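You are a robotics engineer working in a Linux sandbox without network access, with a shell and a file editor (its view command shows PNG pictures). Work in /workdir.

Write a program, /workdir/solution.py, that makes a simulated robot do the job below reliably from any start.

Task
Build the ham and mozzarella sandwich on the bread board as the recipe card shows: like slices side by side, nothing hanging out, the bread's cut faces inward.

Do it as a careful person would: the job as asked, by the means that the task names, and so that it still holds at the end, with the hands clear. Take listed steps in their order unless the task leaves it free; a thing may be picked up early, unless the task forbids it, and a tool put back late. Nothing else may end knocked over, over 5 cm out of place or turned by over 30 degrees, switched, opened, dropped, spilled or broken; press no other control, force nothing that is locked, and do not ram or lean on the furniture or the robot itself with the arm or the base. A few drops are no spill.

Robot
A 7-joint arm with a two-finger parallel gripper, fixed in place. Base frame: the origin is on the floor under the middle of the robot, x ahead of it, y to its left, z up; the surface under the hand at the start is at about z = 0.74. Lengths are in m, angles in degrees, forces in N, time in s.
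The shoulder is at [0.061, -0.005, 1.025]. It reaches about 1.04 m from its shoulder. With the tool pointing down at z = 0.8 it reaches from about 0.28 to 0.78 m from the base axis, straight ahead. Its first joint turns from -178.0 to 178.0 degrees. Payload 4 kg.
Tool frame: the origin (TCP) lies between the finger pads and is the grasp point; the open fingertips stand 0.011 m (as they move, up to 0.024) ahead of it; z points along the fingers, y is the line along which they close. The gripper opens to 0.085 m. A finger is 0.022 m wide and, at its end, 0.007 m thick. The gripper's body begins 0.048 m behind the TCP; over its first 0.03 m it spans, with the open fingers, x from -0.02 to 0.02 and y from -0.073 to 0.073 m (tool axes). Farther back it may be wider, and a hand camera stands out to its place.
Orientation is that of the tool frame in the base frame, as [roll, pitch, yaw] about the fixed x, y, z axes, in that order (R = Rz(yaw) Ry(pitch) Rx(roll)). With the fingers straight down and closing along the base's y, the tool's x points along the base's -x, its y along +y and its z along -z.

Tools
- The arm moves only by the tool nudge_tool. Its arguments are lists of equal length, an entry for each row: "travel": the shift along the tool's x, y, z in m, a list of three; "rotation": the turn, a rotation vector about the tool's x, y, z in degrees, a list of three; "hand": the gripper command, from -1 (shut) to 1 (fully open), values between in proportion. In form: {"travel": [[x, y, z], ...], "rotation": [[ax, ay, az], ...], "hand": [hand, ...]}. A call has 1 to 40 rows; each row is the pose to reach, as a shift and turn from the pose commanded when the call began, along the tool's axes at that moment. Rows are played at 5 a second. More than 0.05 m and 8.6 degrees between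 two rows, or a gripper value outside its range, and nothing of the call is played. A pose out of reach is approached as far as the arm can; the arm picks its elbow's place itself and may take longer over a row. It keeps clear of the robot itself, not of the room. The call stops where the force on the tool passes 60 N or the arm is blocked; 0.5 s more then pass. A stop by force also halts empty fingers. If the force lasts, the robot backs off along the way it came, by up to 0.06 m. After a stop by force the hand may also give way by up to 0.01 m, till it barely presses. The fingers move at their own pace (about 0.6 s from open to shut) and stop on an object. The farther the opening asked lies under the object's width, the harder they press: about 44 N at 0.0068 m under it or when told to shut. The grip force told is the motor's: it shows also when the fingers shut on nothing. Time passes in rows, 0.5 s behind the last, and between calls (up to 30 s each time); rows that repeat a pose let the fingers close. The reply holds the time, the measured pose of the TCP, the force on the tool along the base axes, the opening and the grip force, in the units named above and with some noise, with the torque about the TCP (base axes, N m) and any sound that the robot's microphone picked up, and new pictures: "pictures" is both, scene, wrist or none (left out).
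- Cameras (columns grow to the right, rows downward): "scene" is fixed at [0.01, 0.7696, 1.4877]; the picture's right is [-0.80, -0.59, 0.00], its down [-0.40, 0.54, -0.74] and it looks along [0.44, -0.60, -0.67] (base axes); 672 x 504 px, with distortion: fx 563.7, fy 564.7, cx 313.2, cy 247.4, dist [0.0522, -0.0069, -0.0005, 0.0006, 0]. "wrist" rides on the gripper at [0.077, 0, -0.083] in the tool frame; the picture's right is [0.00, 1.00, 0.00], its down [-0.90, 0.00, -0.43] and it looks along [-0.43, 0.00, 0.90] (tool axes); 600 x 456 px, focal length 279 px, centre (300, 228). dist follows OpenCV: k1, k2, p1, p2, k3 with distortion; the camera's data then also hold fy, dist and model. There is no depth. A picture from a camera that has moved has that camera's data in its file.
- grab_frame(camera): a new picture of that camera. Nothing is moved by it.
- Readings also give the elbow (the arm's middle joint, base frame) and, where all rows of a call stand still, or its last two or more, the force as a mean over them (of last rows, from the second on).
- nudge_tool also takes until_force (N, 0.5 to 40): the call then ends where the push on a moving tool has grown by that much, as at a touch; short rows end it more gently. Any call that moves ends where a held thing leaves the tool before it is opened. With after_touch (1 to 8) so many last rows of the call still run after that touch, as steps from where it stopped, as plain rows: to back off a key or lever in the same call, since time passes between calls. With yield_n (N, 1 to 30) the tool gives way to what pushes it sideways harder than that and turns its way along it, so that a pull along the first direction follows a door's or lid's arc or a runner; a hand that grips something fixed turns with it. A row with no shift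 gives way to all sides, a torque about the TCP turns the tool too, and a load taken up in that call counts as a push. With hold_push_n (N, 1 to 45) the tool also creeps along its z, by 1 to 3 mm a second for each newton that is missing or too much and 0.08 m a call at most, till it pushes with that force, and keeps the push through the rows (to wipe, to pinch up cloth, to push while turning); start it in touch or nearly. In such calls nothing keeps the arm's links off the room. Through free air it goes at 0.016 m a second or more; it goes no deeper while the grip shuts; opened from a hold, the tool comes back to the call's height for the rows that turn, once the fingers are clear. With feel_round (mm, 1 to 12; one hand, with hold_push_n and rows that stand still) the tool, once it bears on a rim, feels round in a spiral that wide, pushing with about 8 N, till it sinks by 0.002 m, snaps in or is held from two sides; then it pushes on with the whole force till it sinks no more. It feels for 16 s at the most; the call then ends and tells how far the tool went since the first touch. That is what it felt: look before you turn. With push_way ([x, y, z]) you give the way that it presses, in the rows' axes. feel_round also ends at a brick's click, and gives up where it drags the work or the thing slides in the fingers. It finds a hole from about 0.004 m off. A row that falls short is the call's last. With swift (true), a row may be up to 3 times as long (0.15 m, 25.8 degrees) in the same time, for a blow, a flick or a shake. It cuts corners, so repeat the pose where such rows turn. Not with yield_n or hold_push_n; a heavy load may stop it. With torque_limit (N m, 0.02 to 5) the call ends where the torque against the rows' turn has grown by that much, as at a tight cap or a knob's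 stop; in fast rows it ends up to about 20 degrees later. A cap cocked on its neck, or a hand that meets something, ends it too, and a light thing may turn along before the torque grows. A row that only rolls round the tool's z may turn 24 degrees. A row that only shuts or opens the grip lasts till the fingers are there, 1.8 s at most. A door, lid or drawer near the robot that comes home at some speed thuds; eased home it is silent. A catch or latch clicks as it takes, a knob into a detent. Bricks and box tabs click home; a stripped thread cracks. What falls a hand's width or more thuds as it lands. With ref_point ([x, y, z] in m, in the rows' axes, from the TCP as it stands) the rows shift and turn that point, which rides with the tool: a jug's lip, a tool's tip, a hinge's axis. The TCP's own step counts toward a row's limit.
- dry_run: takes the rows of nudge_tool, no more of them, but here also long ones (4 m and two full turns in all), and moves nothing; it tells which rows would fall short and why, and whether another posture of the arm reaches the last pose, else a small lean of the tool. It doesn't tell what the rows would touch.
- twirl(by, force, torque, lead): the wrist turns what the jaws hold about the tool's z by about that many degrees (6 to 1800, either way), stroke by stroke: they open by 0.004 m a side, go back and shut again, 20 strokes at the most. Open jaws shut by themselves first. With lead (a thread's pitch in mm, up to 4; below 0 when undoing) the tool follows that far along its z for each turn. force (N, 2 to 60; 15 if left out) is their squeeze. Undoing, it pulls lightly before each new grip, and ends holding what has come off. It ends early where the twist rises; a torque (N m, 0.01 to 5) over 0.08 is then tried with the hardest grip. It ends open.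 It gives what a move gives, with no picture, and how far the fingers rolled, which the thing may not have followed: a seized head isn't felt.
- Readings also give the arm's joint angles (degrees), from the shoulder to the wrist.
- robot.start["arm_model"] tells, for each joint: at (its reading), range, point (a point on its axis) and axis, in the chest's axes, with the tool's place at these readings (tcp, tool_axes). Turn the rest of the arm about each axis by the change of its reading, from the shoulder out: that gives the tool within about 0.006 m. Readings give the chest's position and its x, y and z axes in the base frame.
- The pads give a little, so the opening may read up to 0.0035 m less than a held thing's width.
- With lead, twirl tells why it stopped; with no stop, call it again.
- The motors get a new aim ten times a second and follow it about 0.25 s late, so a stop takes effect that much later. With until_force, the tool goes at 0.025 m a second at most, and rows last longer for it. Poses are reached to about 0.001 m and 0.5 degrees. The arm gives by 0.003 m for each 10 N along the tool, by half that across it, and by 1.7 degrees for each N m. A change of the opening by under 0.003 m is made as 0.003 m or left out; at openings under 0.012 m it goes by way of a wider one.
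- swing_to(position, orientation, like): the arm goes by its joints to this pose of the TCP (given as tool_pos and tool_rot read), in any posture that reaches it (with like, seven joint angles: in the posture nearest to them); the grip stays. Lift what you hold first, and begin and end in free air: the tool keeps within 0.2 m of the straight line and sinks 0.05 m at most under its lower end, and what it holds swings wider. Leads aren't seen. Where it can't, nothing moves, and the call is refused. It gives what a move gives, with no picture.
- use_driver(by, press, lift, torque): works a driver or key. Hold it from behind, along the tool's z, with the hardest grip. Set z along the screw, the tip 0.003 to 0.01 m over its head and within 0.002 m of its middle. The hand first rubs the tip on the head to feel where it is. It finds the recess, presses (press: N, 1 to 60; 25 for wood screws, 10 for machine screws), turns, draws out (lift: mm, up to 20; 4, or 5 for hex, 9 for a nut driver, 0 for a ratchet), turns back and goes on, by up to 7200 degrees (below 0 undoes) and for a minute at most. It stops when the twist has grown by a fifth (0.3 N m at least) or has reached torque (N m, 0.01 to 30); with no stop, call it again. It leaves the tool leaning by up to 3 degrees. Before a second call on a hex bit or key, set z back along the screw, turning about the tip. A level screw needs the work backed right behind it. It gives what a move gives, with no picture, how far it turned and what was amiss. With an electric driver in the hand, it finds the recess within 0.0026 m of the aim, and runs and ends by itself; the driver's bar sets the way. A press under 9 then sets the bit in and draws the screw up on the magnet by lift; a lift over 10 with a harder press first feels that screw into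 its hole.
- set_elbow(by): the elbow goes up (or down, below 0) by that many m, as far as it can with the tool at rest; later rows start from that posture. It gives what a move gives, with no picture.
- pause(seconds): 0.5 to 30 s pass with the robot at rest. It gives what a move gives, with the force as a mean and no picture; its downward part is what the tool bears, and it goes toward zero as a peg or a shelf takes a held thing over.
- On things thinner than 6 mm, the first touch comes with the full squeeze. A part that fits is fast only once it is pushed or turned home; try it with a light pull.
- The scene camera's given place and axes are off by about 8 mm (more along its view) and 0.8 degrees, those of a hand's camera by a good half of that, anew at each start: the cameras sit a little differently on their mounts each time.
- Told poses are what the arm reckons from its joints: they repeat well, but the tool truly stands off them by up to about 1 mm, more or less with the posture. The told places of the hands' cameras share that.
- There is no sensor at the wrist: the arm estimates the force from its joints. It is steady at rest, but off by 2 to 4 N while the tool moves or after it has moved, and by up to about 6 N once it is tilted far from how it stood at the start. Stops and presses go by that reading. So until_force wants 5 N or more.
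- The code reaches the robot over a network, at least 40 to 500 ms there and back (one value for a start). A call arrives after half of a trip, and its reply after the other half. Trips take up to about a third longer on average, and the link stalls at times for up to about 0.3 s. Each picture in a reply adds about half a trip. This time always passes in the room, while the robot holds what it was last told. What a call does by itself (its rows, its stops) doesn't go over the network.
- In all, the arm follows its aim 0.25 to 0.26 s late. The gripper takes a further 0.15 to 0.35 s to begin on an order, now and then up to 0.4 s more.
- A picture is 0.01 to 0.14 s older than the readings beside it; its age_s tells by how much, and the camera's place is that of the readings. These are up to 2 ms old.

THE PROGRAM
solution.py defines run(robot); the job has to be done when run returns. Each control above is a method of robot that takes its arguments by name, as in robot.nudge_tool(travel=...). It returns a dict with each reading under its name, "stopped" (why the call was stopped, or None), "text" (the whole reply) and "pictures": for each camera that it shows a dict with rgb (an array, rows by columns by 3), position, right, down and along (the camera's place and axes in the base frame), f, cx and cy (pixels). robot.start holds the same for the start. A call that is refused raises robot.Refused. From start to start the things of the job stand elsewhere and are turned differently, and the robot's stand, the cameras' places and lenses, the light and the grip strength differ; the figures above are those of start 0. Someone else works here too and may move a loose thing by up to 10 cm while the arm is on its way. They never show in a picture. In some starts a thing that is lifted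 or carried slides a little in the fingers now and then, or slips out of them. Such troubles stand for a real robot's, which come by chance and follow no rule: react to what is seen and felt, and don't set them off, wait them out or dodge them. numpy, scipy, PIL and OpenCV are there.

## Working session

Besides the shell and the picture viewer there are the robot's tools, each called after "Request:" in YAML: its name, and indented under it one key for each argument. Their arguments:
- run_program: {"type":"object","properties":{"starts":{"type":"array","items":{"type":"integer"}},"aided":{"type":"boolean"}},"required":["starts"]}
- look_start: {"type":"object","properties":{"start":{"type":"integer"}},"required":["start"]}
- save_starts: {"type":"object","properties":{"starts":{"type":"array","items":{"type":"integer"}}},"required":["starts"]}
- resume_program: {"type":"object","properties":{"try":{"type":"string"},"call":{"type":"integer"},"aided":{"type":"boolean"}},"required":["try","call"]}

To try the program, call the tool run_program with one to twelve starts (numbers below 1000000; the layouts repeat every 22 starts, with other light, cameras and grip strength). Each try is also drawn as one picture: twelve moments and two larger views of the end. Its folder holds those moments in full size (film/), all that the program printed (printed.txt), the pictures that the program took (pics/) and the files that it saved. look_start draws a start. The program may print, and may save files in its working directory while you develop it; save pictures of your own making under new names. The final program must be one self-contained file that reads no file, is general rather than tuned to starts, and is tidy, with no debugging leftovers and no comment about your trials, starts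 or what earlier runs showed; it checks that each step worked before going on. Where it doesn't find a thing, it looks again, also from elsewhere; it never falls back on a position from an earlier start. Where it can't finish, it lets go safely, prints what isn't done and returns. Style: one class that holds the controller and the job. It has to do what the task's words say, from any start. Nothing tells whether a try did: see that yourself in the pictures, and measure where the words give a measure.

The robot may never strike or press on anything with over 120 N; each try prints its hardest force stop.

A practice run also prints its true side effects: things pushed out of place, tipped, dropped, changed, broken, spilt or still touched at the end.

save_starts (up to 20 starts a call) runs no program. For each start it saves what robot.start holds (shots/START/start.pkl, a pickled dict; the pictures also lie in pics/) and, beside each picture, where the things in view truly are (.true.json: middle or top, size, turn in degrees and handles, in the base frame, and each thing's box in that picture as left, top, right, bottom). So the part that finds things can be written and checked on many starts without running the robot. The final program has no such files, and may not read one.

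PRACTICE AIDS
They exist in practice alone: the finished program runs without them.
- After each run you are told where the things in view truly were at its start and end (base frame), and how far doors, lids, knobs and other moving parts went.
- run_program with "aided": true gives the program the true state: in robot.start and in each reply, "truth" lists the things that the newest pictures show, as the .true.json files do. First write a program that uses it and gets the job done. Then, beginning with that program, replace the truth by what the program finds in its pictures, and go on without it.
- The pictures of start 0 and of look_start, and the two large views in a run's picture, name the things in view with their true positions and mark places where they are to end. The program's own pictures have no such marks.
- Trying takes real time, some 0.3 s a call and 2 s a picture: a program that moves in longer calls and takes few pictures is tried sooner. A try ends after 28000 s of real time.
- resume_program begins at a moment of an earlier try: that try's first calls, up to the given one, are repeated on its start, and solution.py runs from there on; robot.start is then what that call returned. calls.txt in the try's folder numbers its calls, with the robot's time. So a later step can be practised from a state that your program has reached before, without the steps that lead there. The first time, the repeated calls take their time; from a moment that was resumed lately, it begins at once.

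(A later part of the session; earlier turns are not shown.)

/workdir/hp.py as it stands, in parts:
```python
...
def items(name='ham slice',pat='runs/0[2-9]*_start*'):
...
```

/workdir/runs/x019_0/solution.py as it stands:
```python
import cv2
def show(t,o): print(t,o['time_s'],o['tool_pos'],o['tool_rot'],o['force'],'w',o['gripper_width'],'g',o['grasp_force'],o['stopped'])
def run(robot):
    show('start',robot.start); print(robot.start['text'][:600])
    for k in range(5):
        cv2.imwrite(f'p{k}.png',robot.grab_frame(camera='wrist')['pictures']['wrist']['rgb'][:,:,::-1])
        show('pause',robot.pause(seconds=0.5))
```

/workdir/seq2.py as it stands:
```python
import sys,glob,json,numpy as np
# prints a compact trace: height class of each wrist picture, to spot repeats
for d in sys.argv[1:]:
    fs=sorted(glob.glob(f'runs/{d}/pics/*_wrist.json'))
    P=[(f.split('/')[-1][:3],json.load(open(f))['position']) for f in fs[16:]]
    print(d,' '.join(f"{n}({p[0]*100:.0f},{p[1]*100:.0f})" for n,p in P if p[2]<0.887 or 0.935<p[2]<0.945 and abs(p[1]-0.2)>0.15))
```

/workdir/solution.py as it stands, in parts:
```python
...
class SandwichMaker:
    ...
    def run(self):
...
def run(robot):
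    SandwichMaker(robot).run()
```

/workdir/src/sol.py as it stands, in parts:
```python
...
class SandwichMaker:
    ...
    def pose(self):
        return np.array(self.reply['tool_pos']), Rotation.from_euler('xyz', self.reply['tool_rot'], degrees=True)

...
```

View /workdir/my/a.png

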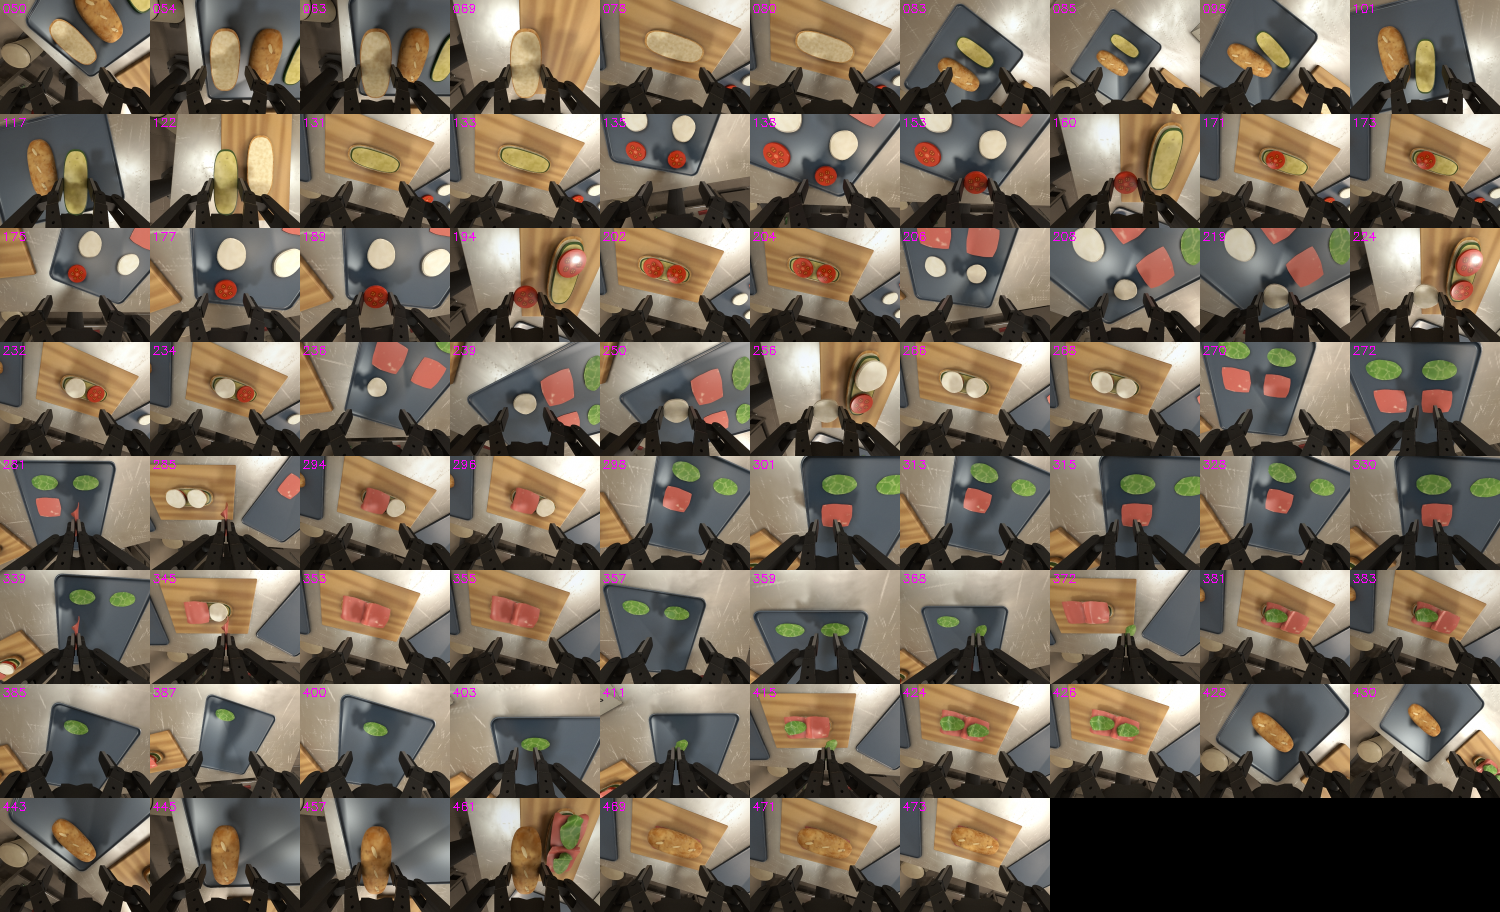

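Request:
run_program:
  starts: [154,155,156,157,158,159,160,161,162,163,164]

```text
start 154: the program ran to its end; ended at 626 s after 398 calls; force stops 0; side effects: none; picture: runs/056_start154/film.png
truly, at the start (base frame, m): roll bottom middle [0.453, 0.522, 0.753], turned -83.0 degrees; courgette slice middle [0.622, 0.543, 0.747], turned -83.0 degrees; tomato slice middle [0.435, -0.015, 0.748], turned -51.0 degrees; tomato slice middle [0.415, -0.121, 0.748], turned -1.0 degrees; mozzarella slice middle [0.506, -0.028, 0.749]; mozzarella slice middle [0.487, -0.134, 0.749]; ham slice middle [0.583, -0.043, 0.745], its own corners [[0.562, -0.006, 0.745], [0.55, -0.069, 0.745], [0.604, -0.08, 0.745], [0.616, -0.016, 0.745]], 100% lying open; ham slice middle [0.562, -0.149, 0.745], its own corners [[0.541, -0.112, 0.745], [0.53, -0.175, 0.745], [0.583, -0.185, 0.745], [0.596, -0.122, 0.745]], 100% lying open; rocket leaf middle [0.651, -0.056, 0.745], its own corners [[0.643, -0.03, 0.745], [0.634, -0.077, 0.745], [0.66, -0.083, 0.745], [0.669, -0.034, 0.745]], 100% lying open; rocket leaf middle [0.631, -0.162, 0.745], its own corners [[0.623, -0.135, 0.746], [0.614, -0.183, 0.746], [0.639, -0.188, 0.746], [0.649, -0.14, 0.746]], 100% lying open; roll top middle [0.537, 0.533, 0.756], turned -83.0 degrees; bread board middle [0.538, 0.229, 0.748], turned 86.0 degrees; blue platter middle [0.536, -0.089, 0.745], turned -101.0 degrees
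truly, at the end (base frame, m): roll bottom middle [0.54, 0.23, 0.765], turned -95.0 degrees; courgette slice middle [0.541, 0.229, 0.778], turned -95.0 degrees; tomato slice middle [0.544, 0.259, 0.785], turned 4.0 degrees; tomato slice middle [0.539, 0.2, 0.785], turned 104.0 degrees; mozzarella slice middle [0.543, 0.259, 0.794]; ham slice middle [0.546, 0.257, 0.797], its own corners [[0.573, 0.226, 0.794], [0.574, 0.287, 0.794], [0.52, 0.289, 0.793], [0.518, 0.229, 0.789]], 99% lying open; ham slice middle [0.537, 0.198, 0.798], its own corners [[0.513, 0.232, 0.795], [0.508, 0.17, 0.795], [0.562, 0.165, 0.797], [0.566, 0.228, 0.798]], 100% lying open; roll top middle [0.541, 0.23, 0.816], turned -95.0 degrees; bread board middle [0.538, 0.229, 0.748], turned 86.0 degrees; blue platter middle [0.536, -0.089, 0.745], turned -101.0 degrees; recipe card middle [0.859, 0.201, 0.873], turned -88.0 degrees; blue platter middle [0.557, 0.535, 0.745], turned -83.0 degrees
The sandwich is built.

start 155: the program ran to its end; ended at 596 s after 395 calls; force stops 0; side effects: none; picture: runs/056_start155/film.png
truly, at the start (base frame, m): roll bottom middle [0.453, 0.498, 0.753], turned -69.0 degrees; courgette slice middle [0.612, 0.558, 0.747], turned -69.0 degrees; tomato slice middle [0.449, -0.052, 0.748], turned -52.0 degrees; tomato slice middle [0.426, -0.158, 0.748], turned -2.0 degrees; mozzarella slice middle [0.519, -0.067, 0.749]; mozzarella slice middle [0.497, -0.173, 0.749]; ham slice middle [0.595, -0.083, 0.745], its own corners [[0.575, -0.046, 0.745], [0.562, -0.109, 0.745], [0.616, -0.121, 0.745], [0.63, -0.057, 0.745]], 100% lying open; ham slice middle [0.573, -0.189, 0.745], its own corners [[0.552, -0.151, 0.745],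 [0.54, -0.214, 0.745], [0.593, -0.226, 0.745], [0.607, -0.163, 0.745]], 100% lying open; rocket leaf middle [0.664, -0.098, 0.745], its own corners [[0.656, -0.071, 0.745], [0.646, -0.119, 0.745], [0.671, -0.125, 0.745], [0.682, -0.076, 0.745]], 100% lying open; rocket leaf middle [0.641, -0.203, 0.745], its own corners [[0.634, -0.176, 0.746], [0.624, -0.224, 0.746], [0.649, -0.23, 0.746], [0.66, -0.182, 0.746]], 100% lying open; roll top middle [0.532, 0.528, 0.756], turned -69.0 degrees; bread board middle [0.575, 0.195, 0.748], turned -95.0 degrees; blue platter middle [0.548, -0.128, 0.745], turned -102.0 degrees
truly, at the end (base frame, m): roll bottom middle [0.576, 0.194, 0.765], turned -95.0 degrees; courgette slice middle [0.576, 0.191, 0.778], turned -95.0 degrees; tomato slice middle [0.578, 0.221, 0.785], turned 51.0 degrees; tomato slice middle [0.573, 0.164, 0.785], turned 107.0 degrees; mozzarella slice middle [0.578, 0.223, 0.794]; ham slice middle [0.582, 0.222, 0.797], its own corners [[0.608, 0.19, 0.793], [0.609, 0.25, 0.791], [0.557, 0.255, 0.796], [0.553, 0.193, 0.793]], 98% lying open; ham slice middle [0.572, 0.164, 0.799], its own corners [[0.547, 0.198, 0.799], [0.542, 0.135, 0.795], [0.597, 0.13, 0.796], [0.603, 0.194, 0.798]], 100% lying open; roll top middle [0.576, 0.193, 0.815], turned -95.0 degrees; bread board middle [0.575, 0.195, 0.748], turned -95.0 degrees; blue platter middle [0.548, -0.128, 0.745], turned -102.0 degrees; recipe card middle [0.877, 0.246, 0.873], turned -86.0 degrees
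The sandwich is built.

start 156: the program ran to its end; ended at 470 s after 349 calls; force stops 0; side effects: none; picture: runs/056_start156/film.png
truly, at the start (base frame, m): roll bottom middle [0.375, 0.518, 0.753], turned -91.0 degrees; courgette slice middle [0.545, 0.515, 0.747], turned -91.0 degrees; tomato slice middle [0.372, -0.104, 0.748], turned -37.0 degrees; tomato slice middle [0.378, -0.212, 0.748], turned 13.0 degrees; mozzarella slice middle [0.444, -0.1, 0.749]; mozzarella slice middle [0.45, -0.208, 0.749]; ham slice middle [0.521, -0.096, 0.745], its own corners [[0.492, -0.065, 0.745], [0.496, -0.129, 0.745], [0.551, -0.127, 0.745], [0.547, -0.062, 0.745]], 100% lying open; ham slice middle [0.528, -0.204, 0.745], its own corners [[0.498, -0.173, 0.745], [0.502, -0.237, 0.745], [0.557, -0.234, 0.745], [0.554, -0.169, 0.745]], 100% lying open; rocket leaf middle [0.591, -0.092, 0.745], its own corners [[0.577, -0.068, 0.745], [0.58, -0.117, 0.745], [0.606, -0.116, 0.745], [0.603, -0.066, 0.745]], 100% lying open; rocket leaf middle [0.597, -0.2, 0.745], its own corners [[0.583, -0.175, 0.746], [0.586, -0.224, 0.746], [0.611, -0.223, 0.746], [0.609, -0.174, 0.746]], 100% lying open; roll top middle [0.46, 0.517, 0.756], turned -91.0 degrees; bread board middle [0.534, 0.168, 0.748], turned 114.0 degrees
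truly, at the end (base frame, m): roll bottom middle [0.534, 0.168, 0.765], turned 114.0 degrees; courgette slice middle [0.536, 0.167, 0.778], turned 115.0 degrees; tomato slice middle [0.523, 0.196, 0.785], turned -69.0 degrees; tomato slice middle [0.547, 0.143, 0.785], turned -49.0 degrees; ham slice middle [0.522, 0.195, 0.798], its own corners [[0.484, 0.212, 0.795], [0.51, 0.155, 0.795], [0.56, 0.177, 0.795], [0.534, 0.233, 0.793]], 100% lying open; ham slice middle [0.547, 0.141, 0.799], its own corners [[0.508, 0.159, 0.801], [0.535, 0.102, 0.796], [0.585, 0.124, 0.795], [0.559, 0.182, 0.801]], 100% lying open; roll top middle [0.537, 0.166, 0.817], turned 114.0 degrees; bread board middle [0.534, 0.168, 0.748], turned 114.0 degrees; recipe card middle [0.817, 0.272, 0.873], turned -87.0 degrees; blue platter middle [0.488, -0.152, 0.745], turned -87.0 degrees
The sandwich is built.

start 157: the program ran to its end; ended at 514 s after 363 calls; force stops 0; side effects: none; picture: runs/056_start157/film.png
truly, at the start (base frame, m): roll bottom middle [0.374, 0.597, 0.753], turned -77.0 degrees; courgette slice middle [0.54, 0.635, 0.747], turned -77.0 degrees; tomato slice middle [0.425, 0.019, 0.748], turned -43.0 degrees; tomato slice middle [0.419, -0.089, 0.748], turned 7.0 degrees; mozzarella slice middle [0.497, 0.015, 0.749]; mozzarella slice middle [0.492, -0.093, 0.749]; ham slice middle [0.575, 0.01, 0.745], its own corners [[0.55, 0.044, 0.745], [0.546, -0.02, 0.745], [0.601, -0.024, 0.745], [0.605, 0.041, 0.745]], 100% lying open; ham slice middle [0.569, -0.098, 0.745], its own corners [[0.542, -0.063, 0.745], [0.539, -0.128, 0.745], [0.594, -0.131, 0.745], [0.599, -0.067, 0.745]], 100% lying open; rocket leaf middle [0.645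, 0.006, 0.745], its own corners [[0.634, 0.031, 0.745], [0.631, -0.017, 0.745], [0.657, -0.02, 0.745], [0.66, 0.03, 0.745]], 100% lying open; rocket leaf middle [0.638, -0.102, 0.745], its own corners [[0.627, -0.076, 0.746], [0.624, -0.125, 0.746], [0.65, -0.127, 0.746], [0.653, -0.078, 0.746]], 100% lying open; roll top middle [0.457, 0.616, 0.756], turned -77.0 degrees; bread board middle [0.51, 0.222, 0.748], turned -172.0 degrees; blue platter middle [0.535, -0.042, 0.745], turned -93.0 degrees
truly, at the end (base frame, m): roll bottom middle [0.507, 0.221, 0.765], turned -172.0 degrees; courgette slice middle [0.505, 0.222, 0.778], turned -172.0 degrees; tomato slice middle [0.478, 0.217, 0.785], turned 43.0 degrees; ham slice middle [0.487, 0.217, 0.8], its own corners [[0.463, 0.184, 0.798], [0.521, 0.201, 0.798], [0.512, 0.25, 0.797], [0.451, 0.238, 0.798]], 100% lying open; ham slice middle [0.535, 0.227, 0.798], its own corners [[0.563, 0.256, 0.794], [0.503, 0.25, 0.79], [0.506, 0.199, 0.792], [0.569, 0.202, 0.796]], 100% lying open; roll top middle [0.505, 0.221, 0.817], turned -173.0 degrees; bread board middle [0.51, 0.222, 0.748], turned -172.0 degrees; blue platter middle [0.535, -0.042, 0.745], turned -93.0 degrees; recipe card middle [0.811, 0.371, 0.873], turned -99.0 degrees
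The sandwich is built.

start 158: the program ran to its end; ended at 662 s after 450 calls; force stops 0; side effects: none; picture: runs/056_start158/film.png
truly, at the start (base frame, m): roll bottom middle [0.524, 0.534, 0.753], turned -91.0 degrees; courgette slice middle [0.694, 0.532, 0.747], turned -91.0 degrees; tomato slice middle [0.537, -0.037, 0.748], turned -41.0 degrees; tomato slice middle [0.535, -0.145, 0.748], turned 9.0 degrees; mozzarella slice middle [0.61, -0.038, 0.749]; mozzarella slice middle [0.608, -0.146, 0.749]; ham slice middle [0.687, -0.04, 0.745], its own corners [[0.661, -0.007, 0.745], [0.659, -0.071, 0.745], [0.715, -0.073, 0.745], [0.716, -0.008, 0.745]], 100% lying open; ham slice middle [0.685, -0.148, 0.745], its own corners [[0.658, -0.115, 0.745], [0.657, -0.179, 0.745], [0.712, -0.18, 0.745], [0.714, -0.116, 0.745]], 100% lying open; rocket leaf middle [0.757, -0.041, 0.745], its own corners [[0.745, -0.017, 0.745], [0.744, -0.065, 0.745], [0.77, -0.066, 0.745], [0.771, -0.017, 0.745]], 100% lying open; rocket leaf middle [0.755, -0.149, 0.745], its own corners [[0.742, -0.124, 0.746], [0.742, -0.173, 0.746], [0.767, -0.174, 0.746], [0.769, -0.125, 0.746]], 100% lying open; roll top middle [0.609, 0.533, 0.756], turned -91.0 degrees; bread board middle [0.659, 0.214, 0.748], turned 32.0 degrees
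truly, at the end (base frame, m): roll bottom middle [0.66, 0.216, 0.765], turned -148.0 degrees; courgette slice middle [0.66, 0.215, 0.778], turned -148.0 degrees; ham slice middle [0.635, 0.197, 0.798], its own corners [[0.625, 0.156, 0.795], [0.676, 0.193, 0.798], [0.645, 0.237, 0.796], [0.593, 0.201, 0.794]], 100% lying open; ham slice middle [0.687, 0.231, 0.797], its own corners [[0.701, 0.269, 0.793], [0.647, 0.241, 0.795], [0.672, 0.193, 0.794], [0.727, 0.221, 0.793]], 100% lying open; rocket leaf middle [0.627, 0.191, 0.801], its own corners [[0.641, 0.216, 0.801], [0.6, 0.188, 0.8], [0.615, 0.167, 0.801], [0.654, 0.195, 0.801]], 100% lying open; roll top middle [0.66, 0.215, 0.816], turned -148.0 degrees; bread board middle [0.659, 0.215, 0.748], turned 32.0 degrees; blue platter middle [0.649, -0.093, 0.745], turned -91.0 degrees
The sandwich is built.

start 159: the program ran to its end; ended at 510 s after 374 calls; force stops 0; side effects: none; picture: runs/056_start159/film.png
truly, at the start (base frame, m): roll bottom middle [0.493, 0.551, 0.753], turned -84.0 degrees; courgette slice middle [0.662, 0.569, 0.747], turned -84.0 degrees; tomato slice middle [0.452, -0.063, 0.748], turned -34.0 degrees; tomato slice middle [0.464, -0.17, 0.748], turned 16.0 degrees; mozzarella slice middle [0.524, -0.055, 0.749]; mozzarella slice middle [0.536, -0.162, 0.749]; ham slice middle [0.601, -0.046, 0.745], its own corners [[0.57, -0.018, 0.745], [0.577, -0.081, 0.745], [0.632, -0.076, 0.745], [0.626, -0.011, 0.745]], 100% lying open; ham slice middle [0.613, -0.154, 0.745], its own corners [[0.581, -0.124, 0.745], [0.589, -0.188, 0.745], [0.644, -0.182, 0.745], [0.637, -0.118, 0.745]], 100% lying open; rocket leaf middle [0.671, -0.039, 0.745],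 its own corners [[0.655, -0.016, 0.745], [0.661, -0.064, 0.745], [0.686, -0.062, 0.745], [0.681, -0.013, 0.745]], 100% lying open; rocket leaf middle [0.683, -0.146, 0.745], its own corners [[0.667, -0.123, 0.746], [0.672, -0.171, 0.746], [0.698, -0.169, 0.746], [0.693, -0.12, 0.746]], 100% lying open; roll top middle [0.578, 0.56, 0.756], turned -84.0 degrees; bread board middle [0.549, 0.232, 0.748], turned -95.0 degrees; blue platter middle [0.57, -0.104, 0.745], turned -84.0 degrees
truly, at the end (base frame, m): roll bottom middle [0.549, 0.232, 0.765], turned -94.0 degrees; courgette slice middle [0.549, 0.23, 0.778], turned -94.0 degrees; ham slice middle [0.546, 0.203, 0.798], its own corners [[0.522, 0.236, 0.796], [0.517, 0.174, 0.795], [0.571, 0.169, 0.796], [0.575, 0.232, 0.796]], 99% lying open; ham slice middle [0.551, 0.264, 0.797], its own corners [[0.526, 0.298, 0.793], [0.522, 0.237, 0.792], [0.575, 0.233, 0.793], [0.579, 0.291, 0.79]], 96% lying open; rocket leaf middle [0.544, 0.191, 0.801], its own corners [[0.53, 0.215, 0.801], [0.531, 0.166, 0.799], [0.557, 0.166, 0.8], [0.556, 0.216, 0.801]], 100% lying open; roll top middle [0.549, 0.232, 0.815], turned -95.0 degrees; bread board middle [0.549, 0.232, 0.748], turned -95.0 degrees; blue platter middle [0.57, -0.104, 0.745], turned -84.0 degrees
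The sandwich is built.

start 160: the program ran to its end; ended at 669 s after 380 calls; force stops 0; side effects: none; picture: runs/056_start160/film.png
truly, at the start (base frame, m): roll bottom middle [0.523, 0.554, 0.753], turned -98.0 degrees; courgette slice middle [0.691, 0.53, 0.747], turned -98.0 degrees; tomato slice middle [0.468, -0.014, 0.748], turned -35.0 degrees; tomato slice middle [0.477, -0.122, 0.748], turned 15.0 degrees; mozzarella slice middle [0.54, -0.008, 0.749]; mozzarella slice middle [0.549, -0.116, 0.749]; ham slice middle [0.617, -0.002, 0.745], its own corners [[0.587, 0.028, 0.745], [0.593, -0.036, 0.745], [0.648, -0.032, 0.745], [0.643, 0.033, 0.745]], 100% lying open; ham slice middle [0.626, -0.109, 0.745], its own corners [[0.595, -0.079, 0.745], [0.602, -0.143, 0.745], [0.656, -0.139, 0.745], [0.652, -0.075, 0.745]], 100% lying open; rocket leaf middle [0.687, 0.004, 0.745], its own corners [[0.672, 0.027, 0.745], [0.676, -0.021, 0.745], [0.702, -0.02, 0.745], [0.698, 0.03, 0.745]], 100% lying open; rocket leaf middle [0.696, -0.104, 0.745], its own corners [[0.681, -0.08, 0.746], [0.685, -0.129, 0.746], [0.711, -0.127, 0.746], [0.707, -0.078, 0.746]], 100% lying open; roll top middle [0.607, 0.542, 0.756], turned -98.0 degrees; bread board middle [0.617, 0.224, 0.748], turned 165.0 degrees; blue platter middle [0.585, -0.059, 0.745], turned -85.0 degrees
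truly, at the end (base frame, m): roll bottom middle [0.616, 0.226, 0.765], turned 165.0 degrees; courgette slice middle [0.613, 0.227, 0.778], turned 165.0 degrees; ham slice middle [0.648, 0.216, 0.798], its own corners [[0.686, 0.234, 0.794], [0.626, 0.25, 0.795], [0.611, 0.199, 0.793], [0.671, 0.18, 0.793]], 100% lying open; ham slice middle [0.584, 0.236, 0.797], its own corners [[0.547, 0.218, 0.791], [0.605, 0.202, 0.795], [0.621, 0.254, 0.796], [0.563, 0.27, 0.788]], 99% lying open; roll top middle [0.611, 0.228, 0.815], turned 164.0 degrees; bread board middle [0.617, 0.224, 0.748], turned 165.0 degrees; blue platter middle [0.585, -0.059, 0.745], turned -85.0 degrees
The sandwich is built.

start 161: the program ran to its end; ended at 519 s after 396 calls; force stops 0; side effects: none; picture: runs/056_start161/film.png
truly, at the start (base frame, m): roll bottom middle [0.491, 0.578, 0.753], turned -101.0 degrees; courgette slice middle [0.658, 0.545, 0.747], turned -101.0 degrees; tomato slice middle [0.469, -0.076, 0.748], turned -30.0 degrees; tomato slice middle [0.487, -0.182, 0.748], turned 20.0 degrees; mozzarella slice middle [0.54, -0.063, 0.749]; mozzarella slice middle [0.559, -0.17, 0.749]; ham slice middle [0.617, -0.05, 0.745], its own corners [[0.584, -0.024, 0.745], [0.595, -0.086, 0.745], [0.65, -0.078, 0.745], [0.639, -0.014, 0.745]], 100% lying open; ham slice middle [0.635, -0.157, 0.745], its own corners [[0.602, -0.129, 0.745], [0.614, -0.193, 0.745], [0.667, -0.184, 0.745], [0.657, -0.12, 0.745]], 100% lying open; rocket leaf middle [0.686, -0.039, 0.745], its own corners [[0.669, -0.017, 0.745], [0.677, -0.065, 0.745], [0.703, -0.061, 0.745], [0.695, -0.012, 0.745]], 100% lying open; rocket leaf middle [0.704, -0.145, 0.745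], its own corners [[0.687, -0.123, 0.746], [0.696, -0.171, 0.746], [0.721, -0.167, 0.746], [0.713, -0.118, 0.746]], 100% lying open; roll top middle [0.575, 0.561, 0.756], turned -101.0 degrees; bread board middle [0.583, 0.237, 0.748], turned -95.0 degrees; blue platter middle [0.59, -0.11, 0.745], turned -80.0 degrees
truly, at the end (base frame, m): roll bottom middle [0.581, 0.238, 0.765], turned -95.0 degrees; courgette slice middle [0.58, 0.238, 0.778], turned -95.0 degrees; ham slice middle [0.585, 0.266, 0.797], its own corners [[0.611, 0.236, 0.79], [0.611, 0.295, 0.792], [0.559, 0.298, 0.795], [0.556, 0.237, 0.79]], 100% lying open; ham slice middle [0.579, 0.207, 0.798], its own corners [[0.554, 0.241, 0.795], [0.549, 0.179, 0.795], [0.603, 0.174, 0.795], [0.609, 0.236, 0.794]], 100% lying open; roll top middle [0.58, 0.239, 0.815], turned -95.0 degrees; bread board middle [0.583, 0.237, 0.748], turned -95.0 degrees; blue platter middle [0.59, -0.11, 0.745], turned -80.0 degrees
The sandwich is built.

start 162: the program ran to its end; ended at 508 s after 385 calls; force stops 0; side effects: none; picture: runs/056_start162/film.png
truly, at the start (base frame, m): roll bottom middle [0.503, 0.46, 0.753], turned -88.0 degrees; courgette slice middle [0.673, 0.466, 0.747], turned -88.0 degrees; tomato slice middle [0.571, -0.095, 0.748], turned -38.0 degrees; tomato slice middle [0.574, -0.203, 0.748], turned 12.0 degrees; mozzarella slice middle [0.644, -0.093, 0.749]; mozzarella slice middle [0.647, -0.201, 0.749]; ham slice middle [0.721, -0.091, 0.745], its own corners [[0.693, -0.06, 0.745], [0.695, -0.123, 0.745], [0.75, -0.122, 0.745], [0.749, -0.057, 0.745]], 100% lying open; ham slice middle [0.724, -0.199, 0.745], its own corners [[0.695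, -0.167, 0.745], [0.698, -0.231, 0.745], [0.752, -0.23, 0.745], [0.752, -0.165, 0.745]], 100% lying open; rocket leaf middle [0.791, -0.089, 0.745], its own corners [[0.778, -0.065, 0.745], [0.779, -0.113, 0.745], [0.805, -0.113, 0.745], [0.804, -0.064, 0.745]], 100% lying open; rocket leaf middle [0.794, -0.197, 0.745], its own corners [[0.781, -0.172, 0.746], [0.782, -0.221, 0.746], [0.808, -0.221, 0.746], [0.807, -0.172, 0.746]], 100% lying open; roll top middle [0.588, 0.463, 0.756], turned -88.0 degrees; bread board middle [0.667, 0.166, 0.748], turned -178.0 degrees; blue platter middle [0.608, 0.464, 0.745], turned -88.0 degrees
truly, at the end (base frame, m): roll bottom middle [0.578, 0.179, 0.765], turned -178.0 degrees; courgette slice middle [0.577, 0.177, 0.778], turned -178.0 degrees; ham slice middle [0.547, 0.176, 0.798], its own corners [[0.518, 0.146, 0.794], [0.581, 0.152, 0.796], [0.576, 0.205, 0.797], [0.513, 0.201, 0.795]], 100% lying open; ham slice middle [0.611, 0.18, 0.797], its own corners [[0.641, 0.209, 0.792], [0.579, 0.206, 0.795], [0.581, 0.152, 0.794], [0.642, 0.155, 0.791]], 98% lying open; rocket leaf middle [0.537, 0.172, 0.801], its own corners [[0.517, 0.153, 0.798], [0.563, 0.165, 0.801], [0.557, 0.19, 0.802], [0.509, 0.178, 0.799]], 100% lying open; roll top middle [0.579, 0.178, 0.815], turned -177.0 degrees; bread board middle [0.577, 0.18, 0.748], turned -178.0 degrees; blue platter middle [0.608, 0.464, 0.745], turned -88.0 degrees; blue platter middle [0.686, -0.146, 0.745], turned -88.0 degrees
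The sandwich is built.

start 163: the program ran to its end; ended at 663 s after 365 calls; force stops 0; side effects: none; picture: runs/056_start163/film.png
truly, at the start (base frame, m): roll bottom middle [0.447, 0.534, 0.753], turned -81.0 degrees; courgette slice middle [0.614, 0.561, 0.747], turned -81.0 degrees; tomato slice middle [0.406, 0.008, 0.748], turned -46.0 degrees; tomato slice middle [0.395, -0.1, 0.748], turned 4.0 degrees; mozzarella slice middle [0.478, 0.001, 0.749]; mozzarella slice middle [0.468, -0.107, 0.749]; ham slice middle [0.555, -0.007, 0.745], its own corners [[0.531, 0.027, 0.745], [0.525, -0.036, 0.745], [0.58, -0.042, 0.745], [0.586, 0.022, 0.745]], 100% lying open; ham slice middle [0.544, -0.115, 0.745], its own corners [[0.52, -0.079, 0.745], [0.514, -0.144, 0.745], [0.568, -0.149, 0.745], [0.576, -0.085, 0.745]], 100% lying open; rocket leaf middle [0.625, -0.014, 0.745], its own corners [[0.614, 0.011, 0.745], [0.61, -0.037, 0.745], [0.635, -0.04, 0.745], [0.64, 0.009, 0.745]], 100% lying open; rocket leaf middle [0.614, -0.122, 0.745], its own corners [[0.603, -0.096, 0.746], [0.599, -0.145, 0.746], [0.624, -0.147, 0.746], [0.63, -0.098, 0.746]], 100% lying open; roll top middle [0.531, 0.548, 0.756], turned -81.0 degrees; bread board middle [0.541, 0.249, 0.748], turned 164.0 degrees; blue platter middle [0.513, -0.057, 0.745], turned -96.0 degrees
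truly, at the end (base frame, m): roll bottom middle [0.543, 0.249, 0.765], turned 164.0 degrees; courgette slice middle [0.543, 0.249, 0.778], turned 164.0 degrees; ham slice middle [0.517, 0.258, 0.797], its own corners [[0.552, 0.274, 0.788], [0.495, 0.293, 0.796], [0.481, 0.24, 0.795], [0.537, 0.222, 0.793]], 97% lying open; ham slice middle [0.574, 0.239, 0.798], its own corners [[0.536, 0.219, 0.795], [0.598, 0.206, 0.795], [0.61, 0.259, 0.795], [0.549, 0.271, 0.793]], 100% lying open; roll top middle [0.547, 0.247, 0.815], turned 164.0 degrees; bread board middle [0.541, 0.249, 0.748], turned 164.0 degrees; blue platter middle [0.513, -0.057, 0.745], turned -96.0 degrees; blue platter middle [0.55, 0.551, 0.745], turned -81.0 degrees
The sandwich is built.

start 164: the program ran to its end; ended at 539 s after 382 calls; force stops 0; side effects: none; picture: runs/056_start164/film.png
truly, at the start (base frame, m): roll bottom middle [0.488, 0.53, 0.753], turned -86.0 degrees; courgette slice middle [0.658, 0.542, 0.747], turned -86.0 degrees; tomato slice middle [0.5, -0.074, 0.748], turned -44.0 degrees; tomato slice middle [0.492, -0.181, 0.748], turned 6.0 degrees; mozzarella slice middle [0.572, -0.079, 0.749]; mozzarella slice middle [0.564, -0.187, 0.749]; ham slice middle [0.649, -0.085, 0.745], its own corners [[0.624, -0.051, 0.745], [0.62, -0.115, 0.745], [0.675, -0.119, 0.745], [0.68, -0.055, 0.745]], 100% lying open; ham slice middle [0.641, -0.193, 0.745], its own corners [[0.616, -0.158, 0.745], [0.611, -0.222, 0.745], [0.666, -0.226, 0.745], [0.672, -0.162, 0.745]], 100% lying open; rocket leaf middle [0.719, -0.09, 0.745], its own corners [[0.708, -0.065, 0.745], [0.705, -0.114, 0.745], [0.73, -0.116, 0.745], [0.734, -0.067, 0.745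]], 100% lying open; rocket leaf middle [0.711, -0.198, 0.745], its own corners [[0.7, -0.172, 0.746], [0.696, -0.221, 0.746], [0.722, -0.223, 0.746], [0.726, -0.174, 0.746]], 100% lying open; roll top middle [0.573, 0.536, 0.756], turned -86.0 degrees; bread board middle [0.586, 0.199, 0.748], turned 115.0 degrees; blue platter middle [0.593, 0.538, 0.745], turned -86.0 degrees
truly, at the end (base frame, m): roll bottom middle [0.587, 0.197, 0.765], turned 114.0 degrees; courgette slice middle [0.586, 0.197, 0.778], turned 114.0 degrees; tomato slice middle [0.598, 0.169, 0.785], turned -100.0 degrees; ham slice middle [0.573, 0.226, 0.798], its own corners [[0.536, 0.244, 0.793], [0.56, 0.187, 0.794], [0.61, 0.208, 0.796], [0.585, 0.263, 0.791]], 100% lying open; ham slice middle [0.599, 0.171, 0.799], its own corners [[0.561, 0.188, 0.8], [0.588, 0.131, 0.797], [0.637, 0.153, 0.796], [0.611, 0.212, 0.798]], 100% lying open; rocket leaf middle [0.601, 0.157, 0.801], its own corners [[0.578, 0.172, 0.801], [0.6, 0.129, 0.799], [0.624, 0.141, 0.799], [0.601, 0.184, 0.802]], 100% lying open; roll top middle [0.587, 0.196, 0.815], turned 114.0 degrees; bread board middle [0.586, 0.199, 0.748], turned 115.0 degrees; blue platter middle [0.608, -0.136, 0.745], turned -94.0 degrees
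The sandwich is built.
```

```bash
cd /workdir; cmp solution.py src/sol.py && cmp solution.py runs/056_start164/solution.py && cmp solution.py runs/055_start143/solution.py && echo "same file"; ls -d runs/05[5-9]_* | tr '\n' ' '; echo
for s in 154 155 156 157 158 159 160 161 162 163 164; do echo -n "$s:$(ls runs/056_start$s/pics | grep -c 'wrist.png') "; done; echo
python3 - <<'E'
import glob,cv2,numpy as np
t=[]
for s in range(154,165):
    fs=sorted(glob.glob(f'/workdir/runs/056_start{s}/pics/*_wrist.png'))
    im=cv2.imread(fs[-1])[20:320,150:450].copy(); cv2.putText(im,str(s),(4,16),0,0.5,(255,0,255),1); t.append(im)
n=4
while len(t)%n: t.append(np.zeros_like(t[0]))
cv2.imwrite('/workdir/my/a.png',np.vstack([np.hstack(t[i:i+n]) for i in range(0,len(t),n)]))
E
```

```text
same file
runs/055_start143 runs/055_start144 runs/055_start145 runs/055_start146 runs/055_start147 runs/055_start148 runs/055_start149 runs/055_start150 runs/055_start151 runs/055_start152 runs/055_start153 runs/056_start154 runs/056_start155 runs/056_start156 runs/056_start157 runs/056_start158 runs/056_start159 runs/056_start160 runs/056_start161 runs/056_start162 runs/056_start163 runs/056_start164 
154:91 155:91 156:83 157:85 158:96 159:87 160:87 161:88 162:87 163:85 164:87 
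```

View /workdir/my/a.png

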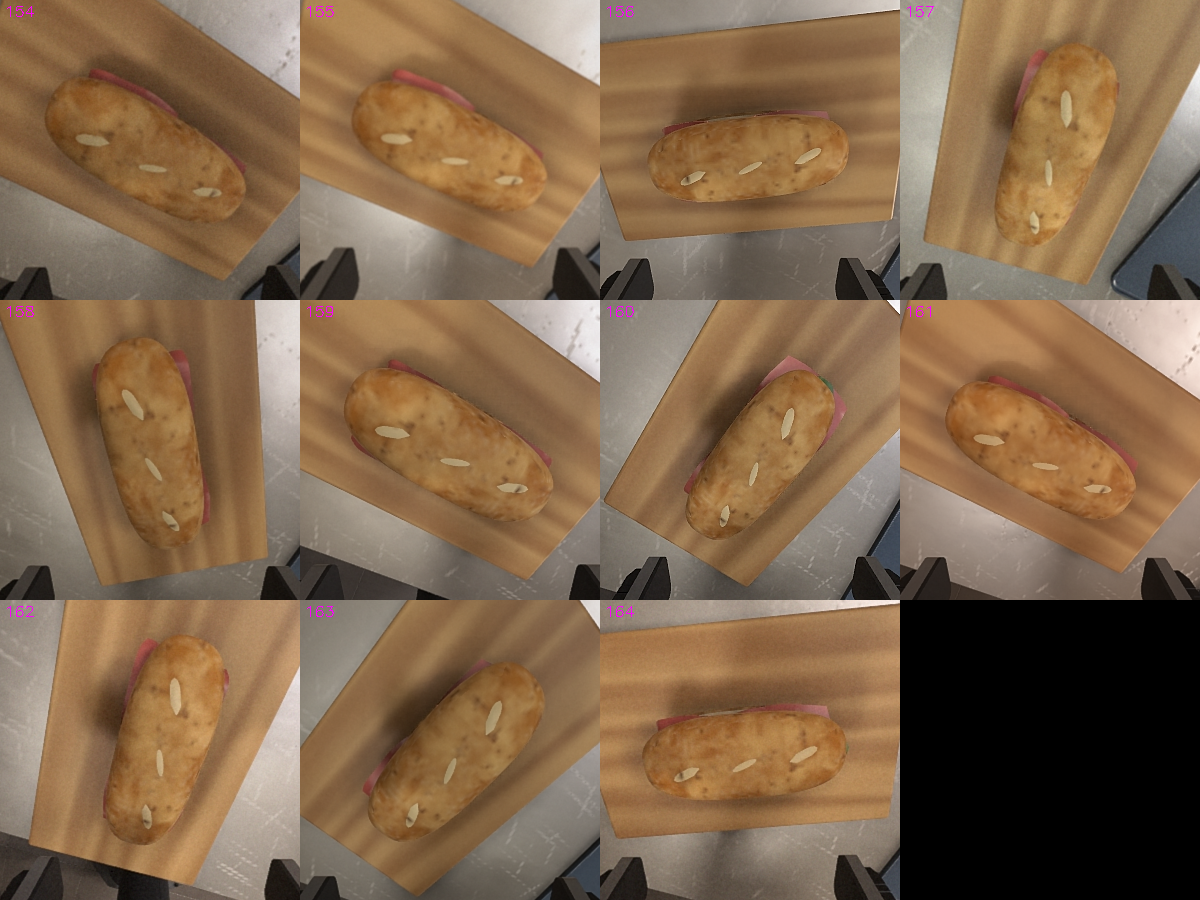

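```bash
cd /workdir; python3 - <<'E'
import numpy as np,math
# start: bottom(x,y,yaw), top(x,y,yaw), ham corners (mm, from the reported end truth)
D={
143:((652,255,-84),(653,255,-85),[625,255,631,192,686,197,680,261,618,313,626,251,680,259,671,318]),
144:((506,146,172),(507,150,171),[508,171,450,179,440,127,501,117,503,117,563,110,569,164,506,170]),
145:((508,170,159),(509,169,158),[441,170,496,145,519,194,462,219,498,146,557,123,577,174,518,198]),
146:((672,267,118),(670,268,117),[646,258,674,201,723,225,695,283,619,310,648,256,696,281,667,335]),
147:((522,116,-173),(522,117,-173),[582,150,521,145,525,90,586,97,519,142,457,138,460,84,522,88]),
148:((666,143,170),(666,143,169),[734,159,673,173,664,120,721,105,602,125,663,117,670,170,612,178]),
149:((515,231,171),(514,231,170),[581,246,520,259,508,205,570,192,452,214,514,206,522,259,460,268]),
150:((555,215,177),(556,214,177),[553,187,612,185,617,238,557,241,559,240,497,245,492,191,555,186]),
151:((554,245,-84),(554,245,-84),[527,245,532,182,587,185,582,250,520,302,529,241,582,248,573,308]),
152:((551,195,-177),(551,194,-177),[489,159,552,165,546,219,484,214,613,228,552,223,556,169,614,174]),
153:((498,266,-159),(499,266,-160),[510,238,565,260,549,310,490,289,491,294,431,271,450,220,509,242]),
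154:((540,230,-95),(541,230,-95),[573,226,574,287,520,289,518,229,513,232,508,170,562,165,566,228]),
155:((576,194,-95),(576,193,-95),[608,190,609,250,557,255,553,193,547,198,542,135,597,130,603,194]),
156:((534,168,114),(537,166,114),[484,212,510,155,560,177,534,233,508,159,535,102,585,124,559,182]),
157:((507,221,-172),(505,221,-173),[463,184,521,201,512,250,451,238,563,256,503,250,506,199,569,202]),
158:((660,216,-148),(660,215,-148),[625,156,676,193,645,237,593,201,701,269,647,241,672,193,727,221]),
159:((549,232,-94),(549,232,-95),[522,236,517,174,571,169,575,232,526,298,522,237,575,233,579,291]),
160:((616,226,165),(611,228,164),[686,234,626,250,611,199,671,180,547,218,605,202,621,254,563,270]),
161:((581,238,-95),(580,239,-95),[611,236,611,295,559,298,556,237,554,241,549,179,603,174,609,236]),
162:((578,179,-178),(579,178,-177),[518,146,581,152,576,205,513,201,641,209,579,206,581,152,642,155]),
163:((543,249,164),(547,247,164),[552,274,495,293,481,240,537,222,536,219,598,206,610,259,549,271]),
164:((587,197,114),(587,196,114),[536,244,560,187,610,208,585,263,561,188,588,131,637,153,611,212]),
}
a=np.linspace(0,2*np.pi,4000);r=np.c_[np.cos(a),np.sin(a)];h=np.array([72,30.]);o=r/((np.abs(r/h)**2.7).sum(1,keepdims=True))**(1/2.7)
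def out(pose,P):
    y=math.radians(pose[2]);M=np.array([[math.cos(y),math.sin(y)],[-math.sin(y),math.cos(y)]]);p=(P-pose[:2])@M.T
    return max(np.linalg.norm(o-k,axis=1).min()*(1 if (np.abs(k/h)**2.7).sum()>1 else -1) for k in p), (np.abs(p)-h).max()
for s,(b,t,c) in D.items():
    P=np.reshape(c,(-1,2)).astype(float); print(s,'past bottom outline %.1f (box %.1f)'%out(b,P),' past top outline %.1f'%out(t,P)[0],' top off %.1f'%np.hypot(b[0]-t[0],b[1]-t[1]))
print('ideal, edge to edge',out((0,0,0),np.array([[64.,27.5]])))
E
python3 seq2.py 056_start154 056_start155 056_start157 056_start158 056_start160 056_start161 056_start163
```

```text
143 past bottom outline 6.4 (box -1.5)  past top outline 8.1  top off 1.0
144 past bottom outline 7.3 (box -0.6)  past top outline 11.9  top off 4.1
145 past bottom outline 7.9 (box -0.3)  past top outline 8.5  top off 1.4
146 past bottom outline 6.9 (box -0.8)  past top outline 6.9  top off 2.2
147 past bottom outline 8.5 (box -0.2)  past top outline 7.7  top off 1.0
148 past bottom outline 7.7 (box 0.8)  past top outline 8.4  top off 0.0
149 past bottom outline 8.0 (box -0.1)  past top outline 7.6  top off 1.0
150 past bottom outline 6.2 (box -1.0)  past top outline 6.2  top off 1.4
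151 past bottom outline 6.7 (box -1.5)  past top outline 6.7  top off 0.0
152 past bottom outline 12.0 (box 2.7)  past top outline 11.1  top off 1.0
153 past bottom outline 7.8 (box 0.4)  past top outline 7.0  top off 1.0
154 past bottom outline 7.0 (box 3.2)  past top outline 7.0  top off 1.0
155 past bottom outline 7.5 (box 2.2)  past top outline 7.2  top off 1.0
156 past bottom outline 7.1 (box -1.3)  past top outline 9.2  top off 3.6
157 past bottom outline 5.2 (box 0.5)  past top outline 6.6  top off 2.0
158 past bottom outline 10.7 (box 2.3)  past top outline 9.7  top off 1.0
159 past bottom outline 7.7 (box -2.1)  past top outline 8.4  top off 0.0
160 past bottom outline 10.4 (box 0.2)  past top outline 13.0  top off 5.4
161 past bottom outline 6.5 (box 0.1)  past top outline 7.9  top off 1.4
162 past bottom outline 9.2 (box 0.9)  past top outline 7.9  top off 1.4
163 past bottom outline 6.9 (box 0.8)  past top outline 9.0  top off 4.5
164 past bottom outline 7.3 (box -1.3)  past top outline 7.4  top off 1.0
ideal, edge to edge (np.float64(7.501696768715424), np.float64(-2.5))
056_start154 054(45,60) 062(45,60) 082(65,57) 126(51,-2) 138(51,-2) 161(47,10) 173(47,10) 192(49,-15) 206(49,-15) 225(57,2) 236(57,2) 255(56,-16) 266(56,-16) 284(65,-8) 292(65,-8) 313(64,-14) 321(64,-14) 341(72,-9) 350(72,-9) 370(71,-15) 379(71,-16) 413(52,61) 426(51,61)
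056_start155 051(43,57) 079(63,58) 097(64,57) 135(53,-6) 146(53,-6) 199(50,-19) 212(50,-19) 234(60,-8) 246(60,-8) 265(54,-23) 277(55,-24) 295(67,-13) 305(67,-13) 325(65,-18) 334(65,-18) 353(74,-14) 362(73,-14) 383(72,-20) 391(72,-20) 411(45,61) 423(45,62)
056_start157 055(36,67) 084(56,66) 122(50,2) 136(50,2) 157(49,-12) 168(49,-12) 187(55,7) 199(55,7) 218(56,-5) 229(56,-5) 247(65,-7) 256(65,-7) 276(65,-2) 284(65,-2) 304(71,-13) 312(71,-13) 331(72,-2) 341(72,-2) 375(42,68) 387(42,68)
056_start158 051(53,61) 060(52,61) 114(72,50) 147(73,50) 183(61,-6) 195(61,-6) 217(61,-15) 228(61,-15) 250(68,-17) 262(68,-17) 282(67,1) 294(67,1) 313(76,-12) 322(76,-12) 342(76,-7) 356(76,-7) 364(76,-7) 383(83,-7) 393(83,-7) 412(83,-13) 421(83,-13) 438(64,56) 470(54,59) 480(54,59)
056_start160 055(53,63) 125(53,-5) 138(53,-5) 159(55,-12) 173(55,-12) 191(59,5) 202(59,5) 221(62,-9) 232(62,-9) 250(70,-8) 259(70,-8) 278(69,-2) 287(69,-2) 308(77,-8) 316(77,-7) 336(76,-1) 345(76,-1) 396(54,60) 406(55,60)
056_start161 053(50,65) 081(67,56) 121(54,-9) 135(54,-9) 161(56,-19) 174(56,-19) 197(60,-2) 209(60,-2) 229(63,-20) 240(63,-20) 259(69,-6) 267(69,-7) 288(70,-12) 297(70,-12) 317(77,-11) 325(77,-11) 345(76,-0) 354(76,-0) 388(53,61) 400(53,61) 409(53,61) 420(53,61)
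056_start163 055(44,61) 084(64,58) 125(49,1) 139(48,1) 158(47,-12) 170(47,-12) 191(56,-0) 202(56,-0) 221(54,-13) 232(54,-13) 251(63,-4) 259(63,-4) 280(62,-10) 288(62,-10) 309(69,-11) 318(69,-11) 338(70,-4) 346(70,-5) 384(53,59) 395(53,59)
```

```bash
cd /workdir; python3 - <<'E'
import glob,cv2,numpy as np
fs=sorted(glob.glob('/workdir/runs/056_start158/pics/*_wrist.png'))
t=[]
for f in fs[16:]:
    im=cv2.resize(cv2.imread(f),(150,114),interpolation=cv2.INTER_AREA); cv2.putText(im,f.split('/')[-1][:3],(2,12),0,0.4,(255,0,255),1); t.append(im)
n=10
while len(t)%n: t.append(np.zeros_like(t[0]))
cv2.imwrite('/workdir/my/b.png',np.vstack([np.hstack(t[i:i+n]) for i in range(0,len(t),n)]))
E
```

```text
(no output)
```

View /workdir/my/b.png

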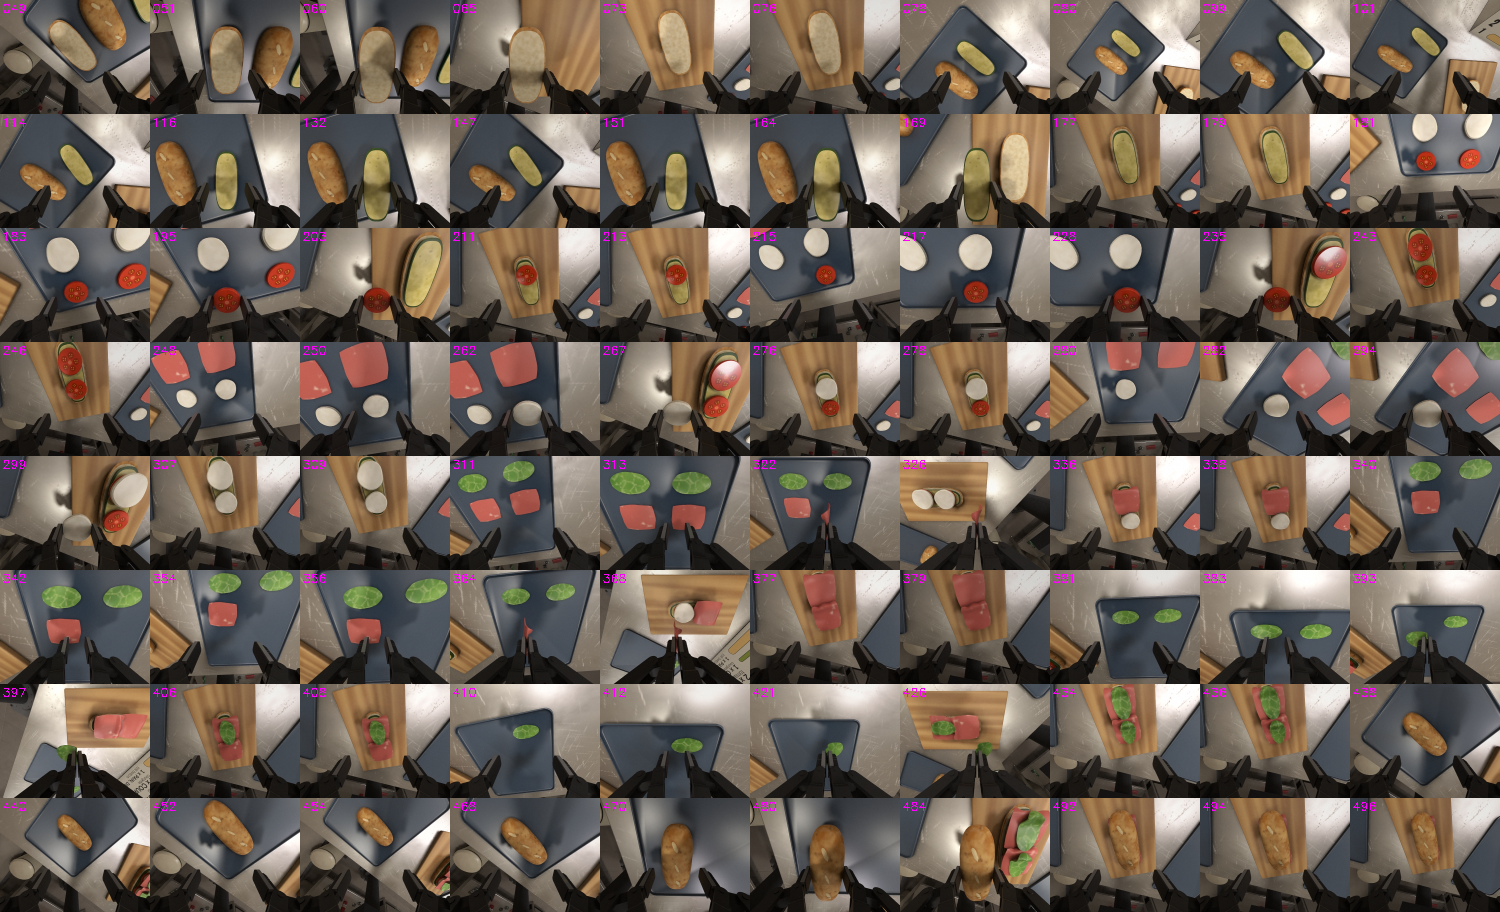

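```bash
cd /workdir; python3 - <<'E'
import glob,cv2,numpy as np
t=[]
def add(run,lo,hi):
    fs=[f for f in sorted(glob.glob(f'/workdir/runs/{run}/pics/*_wrist.png')) if lo<=int(f.split('/')[-1][:3])<=hi][:10]
    for f in fs:
        im=cv2.resize(cv2.imread(f),(160,122),interpolation=cv2.INTER_AREA); cv2.putText(im,run[-3:]+' '+f.split('/')[-1][:3],(2,12),0,0.4,(255,0,255),1); t.append(im)
    while len(t)%10: t.append(np.zeros_like(t[0]))
add('056_start154',80,124); add('056_start154',376,440)
add('056_start155',77,133); add('056_start155',133,197)
add('056_start161',386,440); add('055_start149',214,250)
add('056_start160',340,420); add('056_start163',340,410)
cv2.imwrite('/workdir/my/b.png',np.vstack([np.hstack(t[i:i+10]) for i in range(0,len(t),10)]))
E
python3 seq2.py 055_start145 055_start147 055_start150 055_start151 055_start152 055_start153 056_start156 056_start159 056_start162 056_start164 | awk '{print $1, NF-1}'
grep -n -i "start [0-9]\|debug\|trial\|open(\|imwrite\|truth" solution.py; cat runs/05[56]_start*/printed.txt | sort | uniq -c
```

```text
055_start145 22
055_start147 20
055_start150 19
055_start151 20
055_start152 20
055_start153 19
056_start156 22
056_start159 21
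056_start162 21
056_start164 21
     22 The sandwich is built.
```

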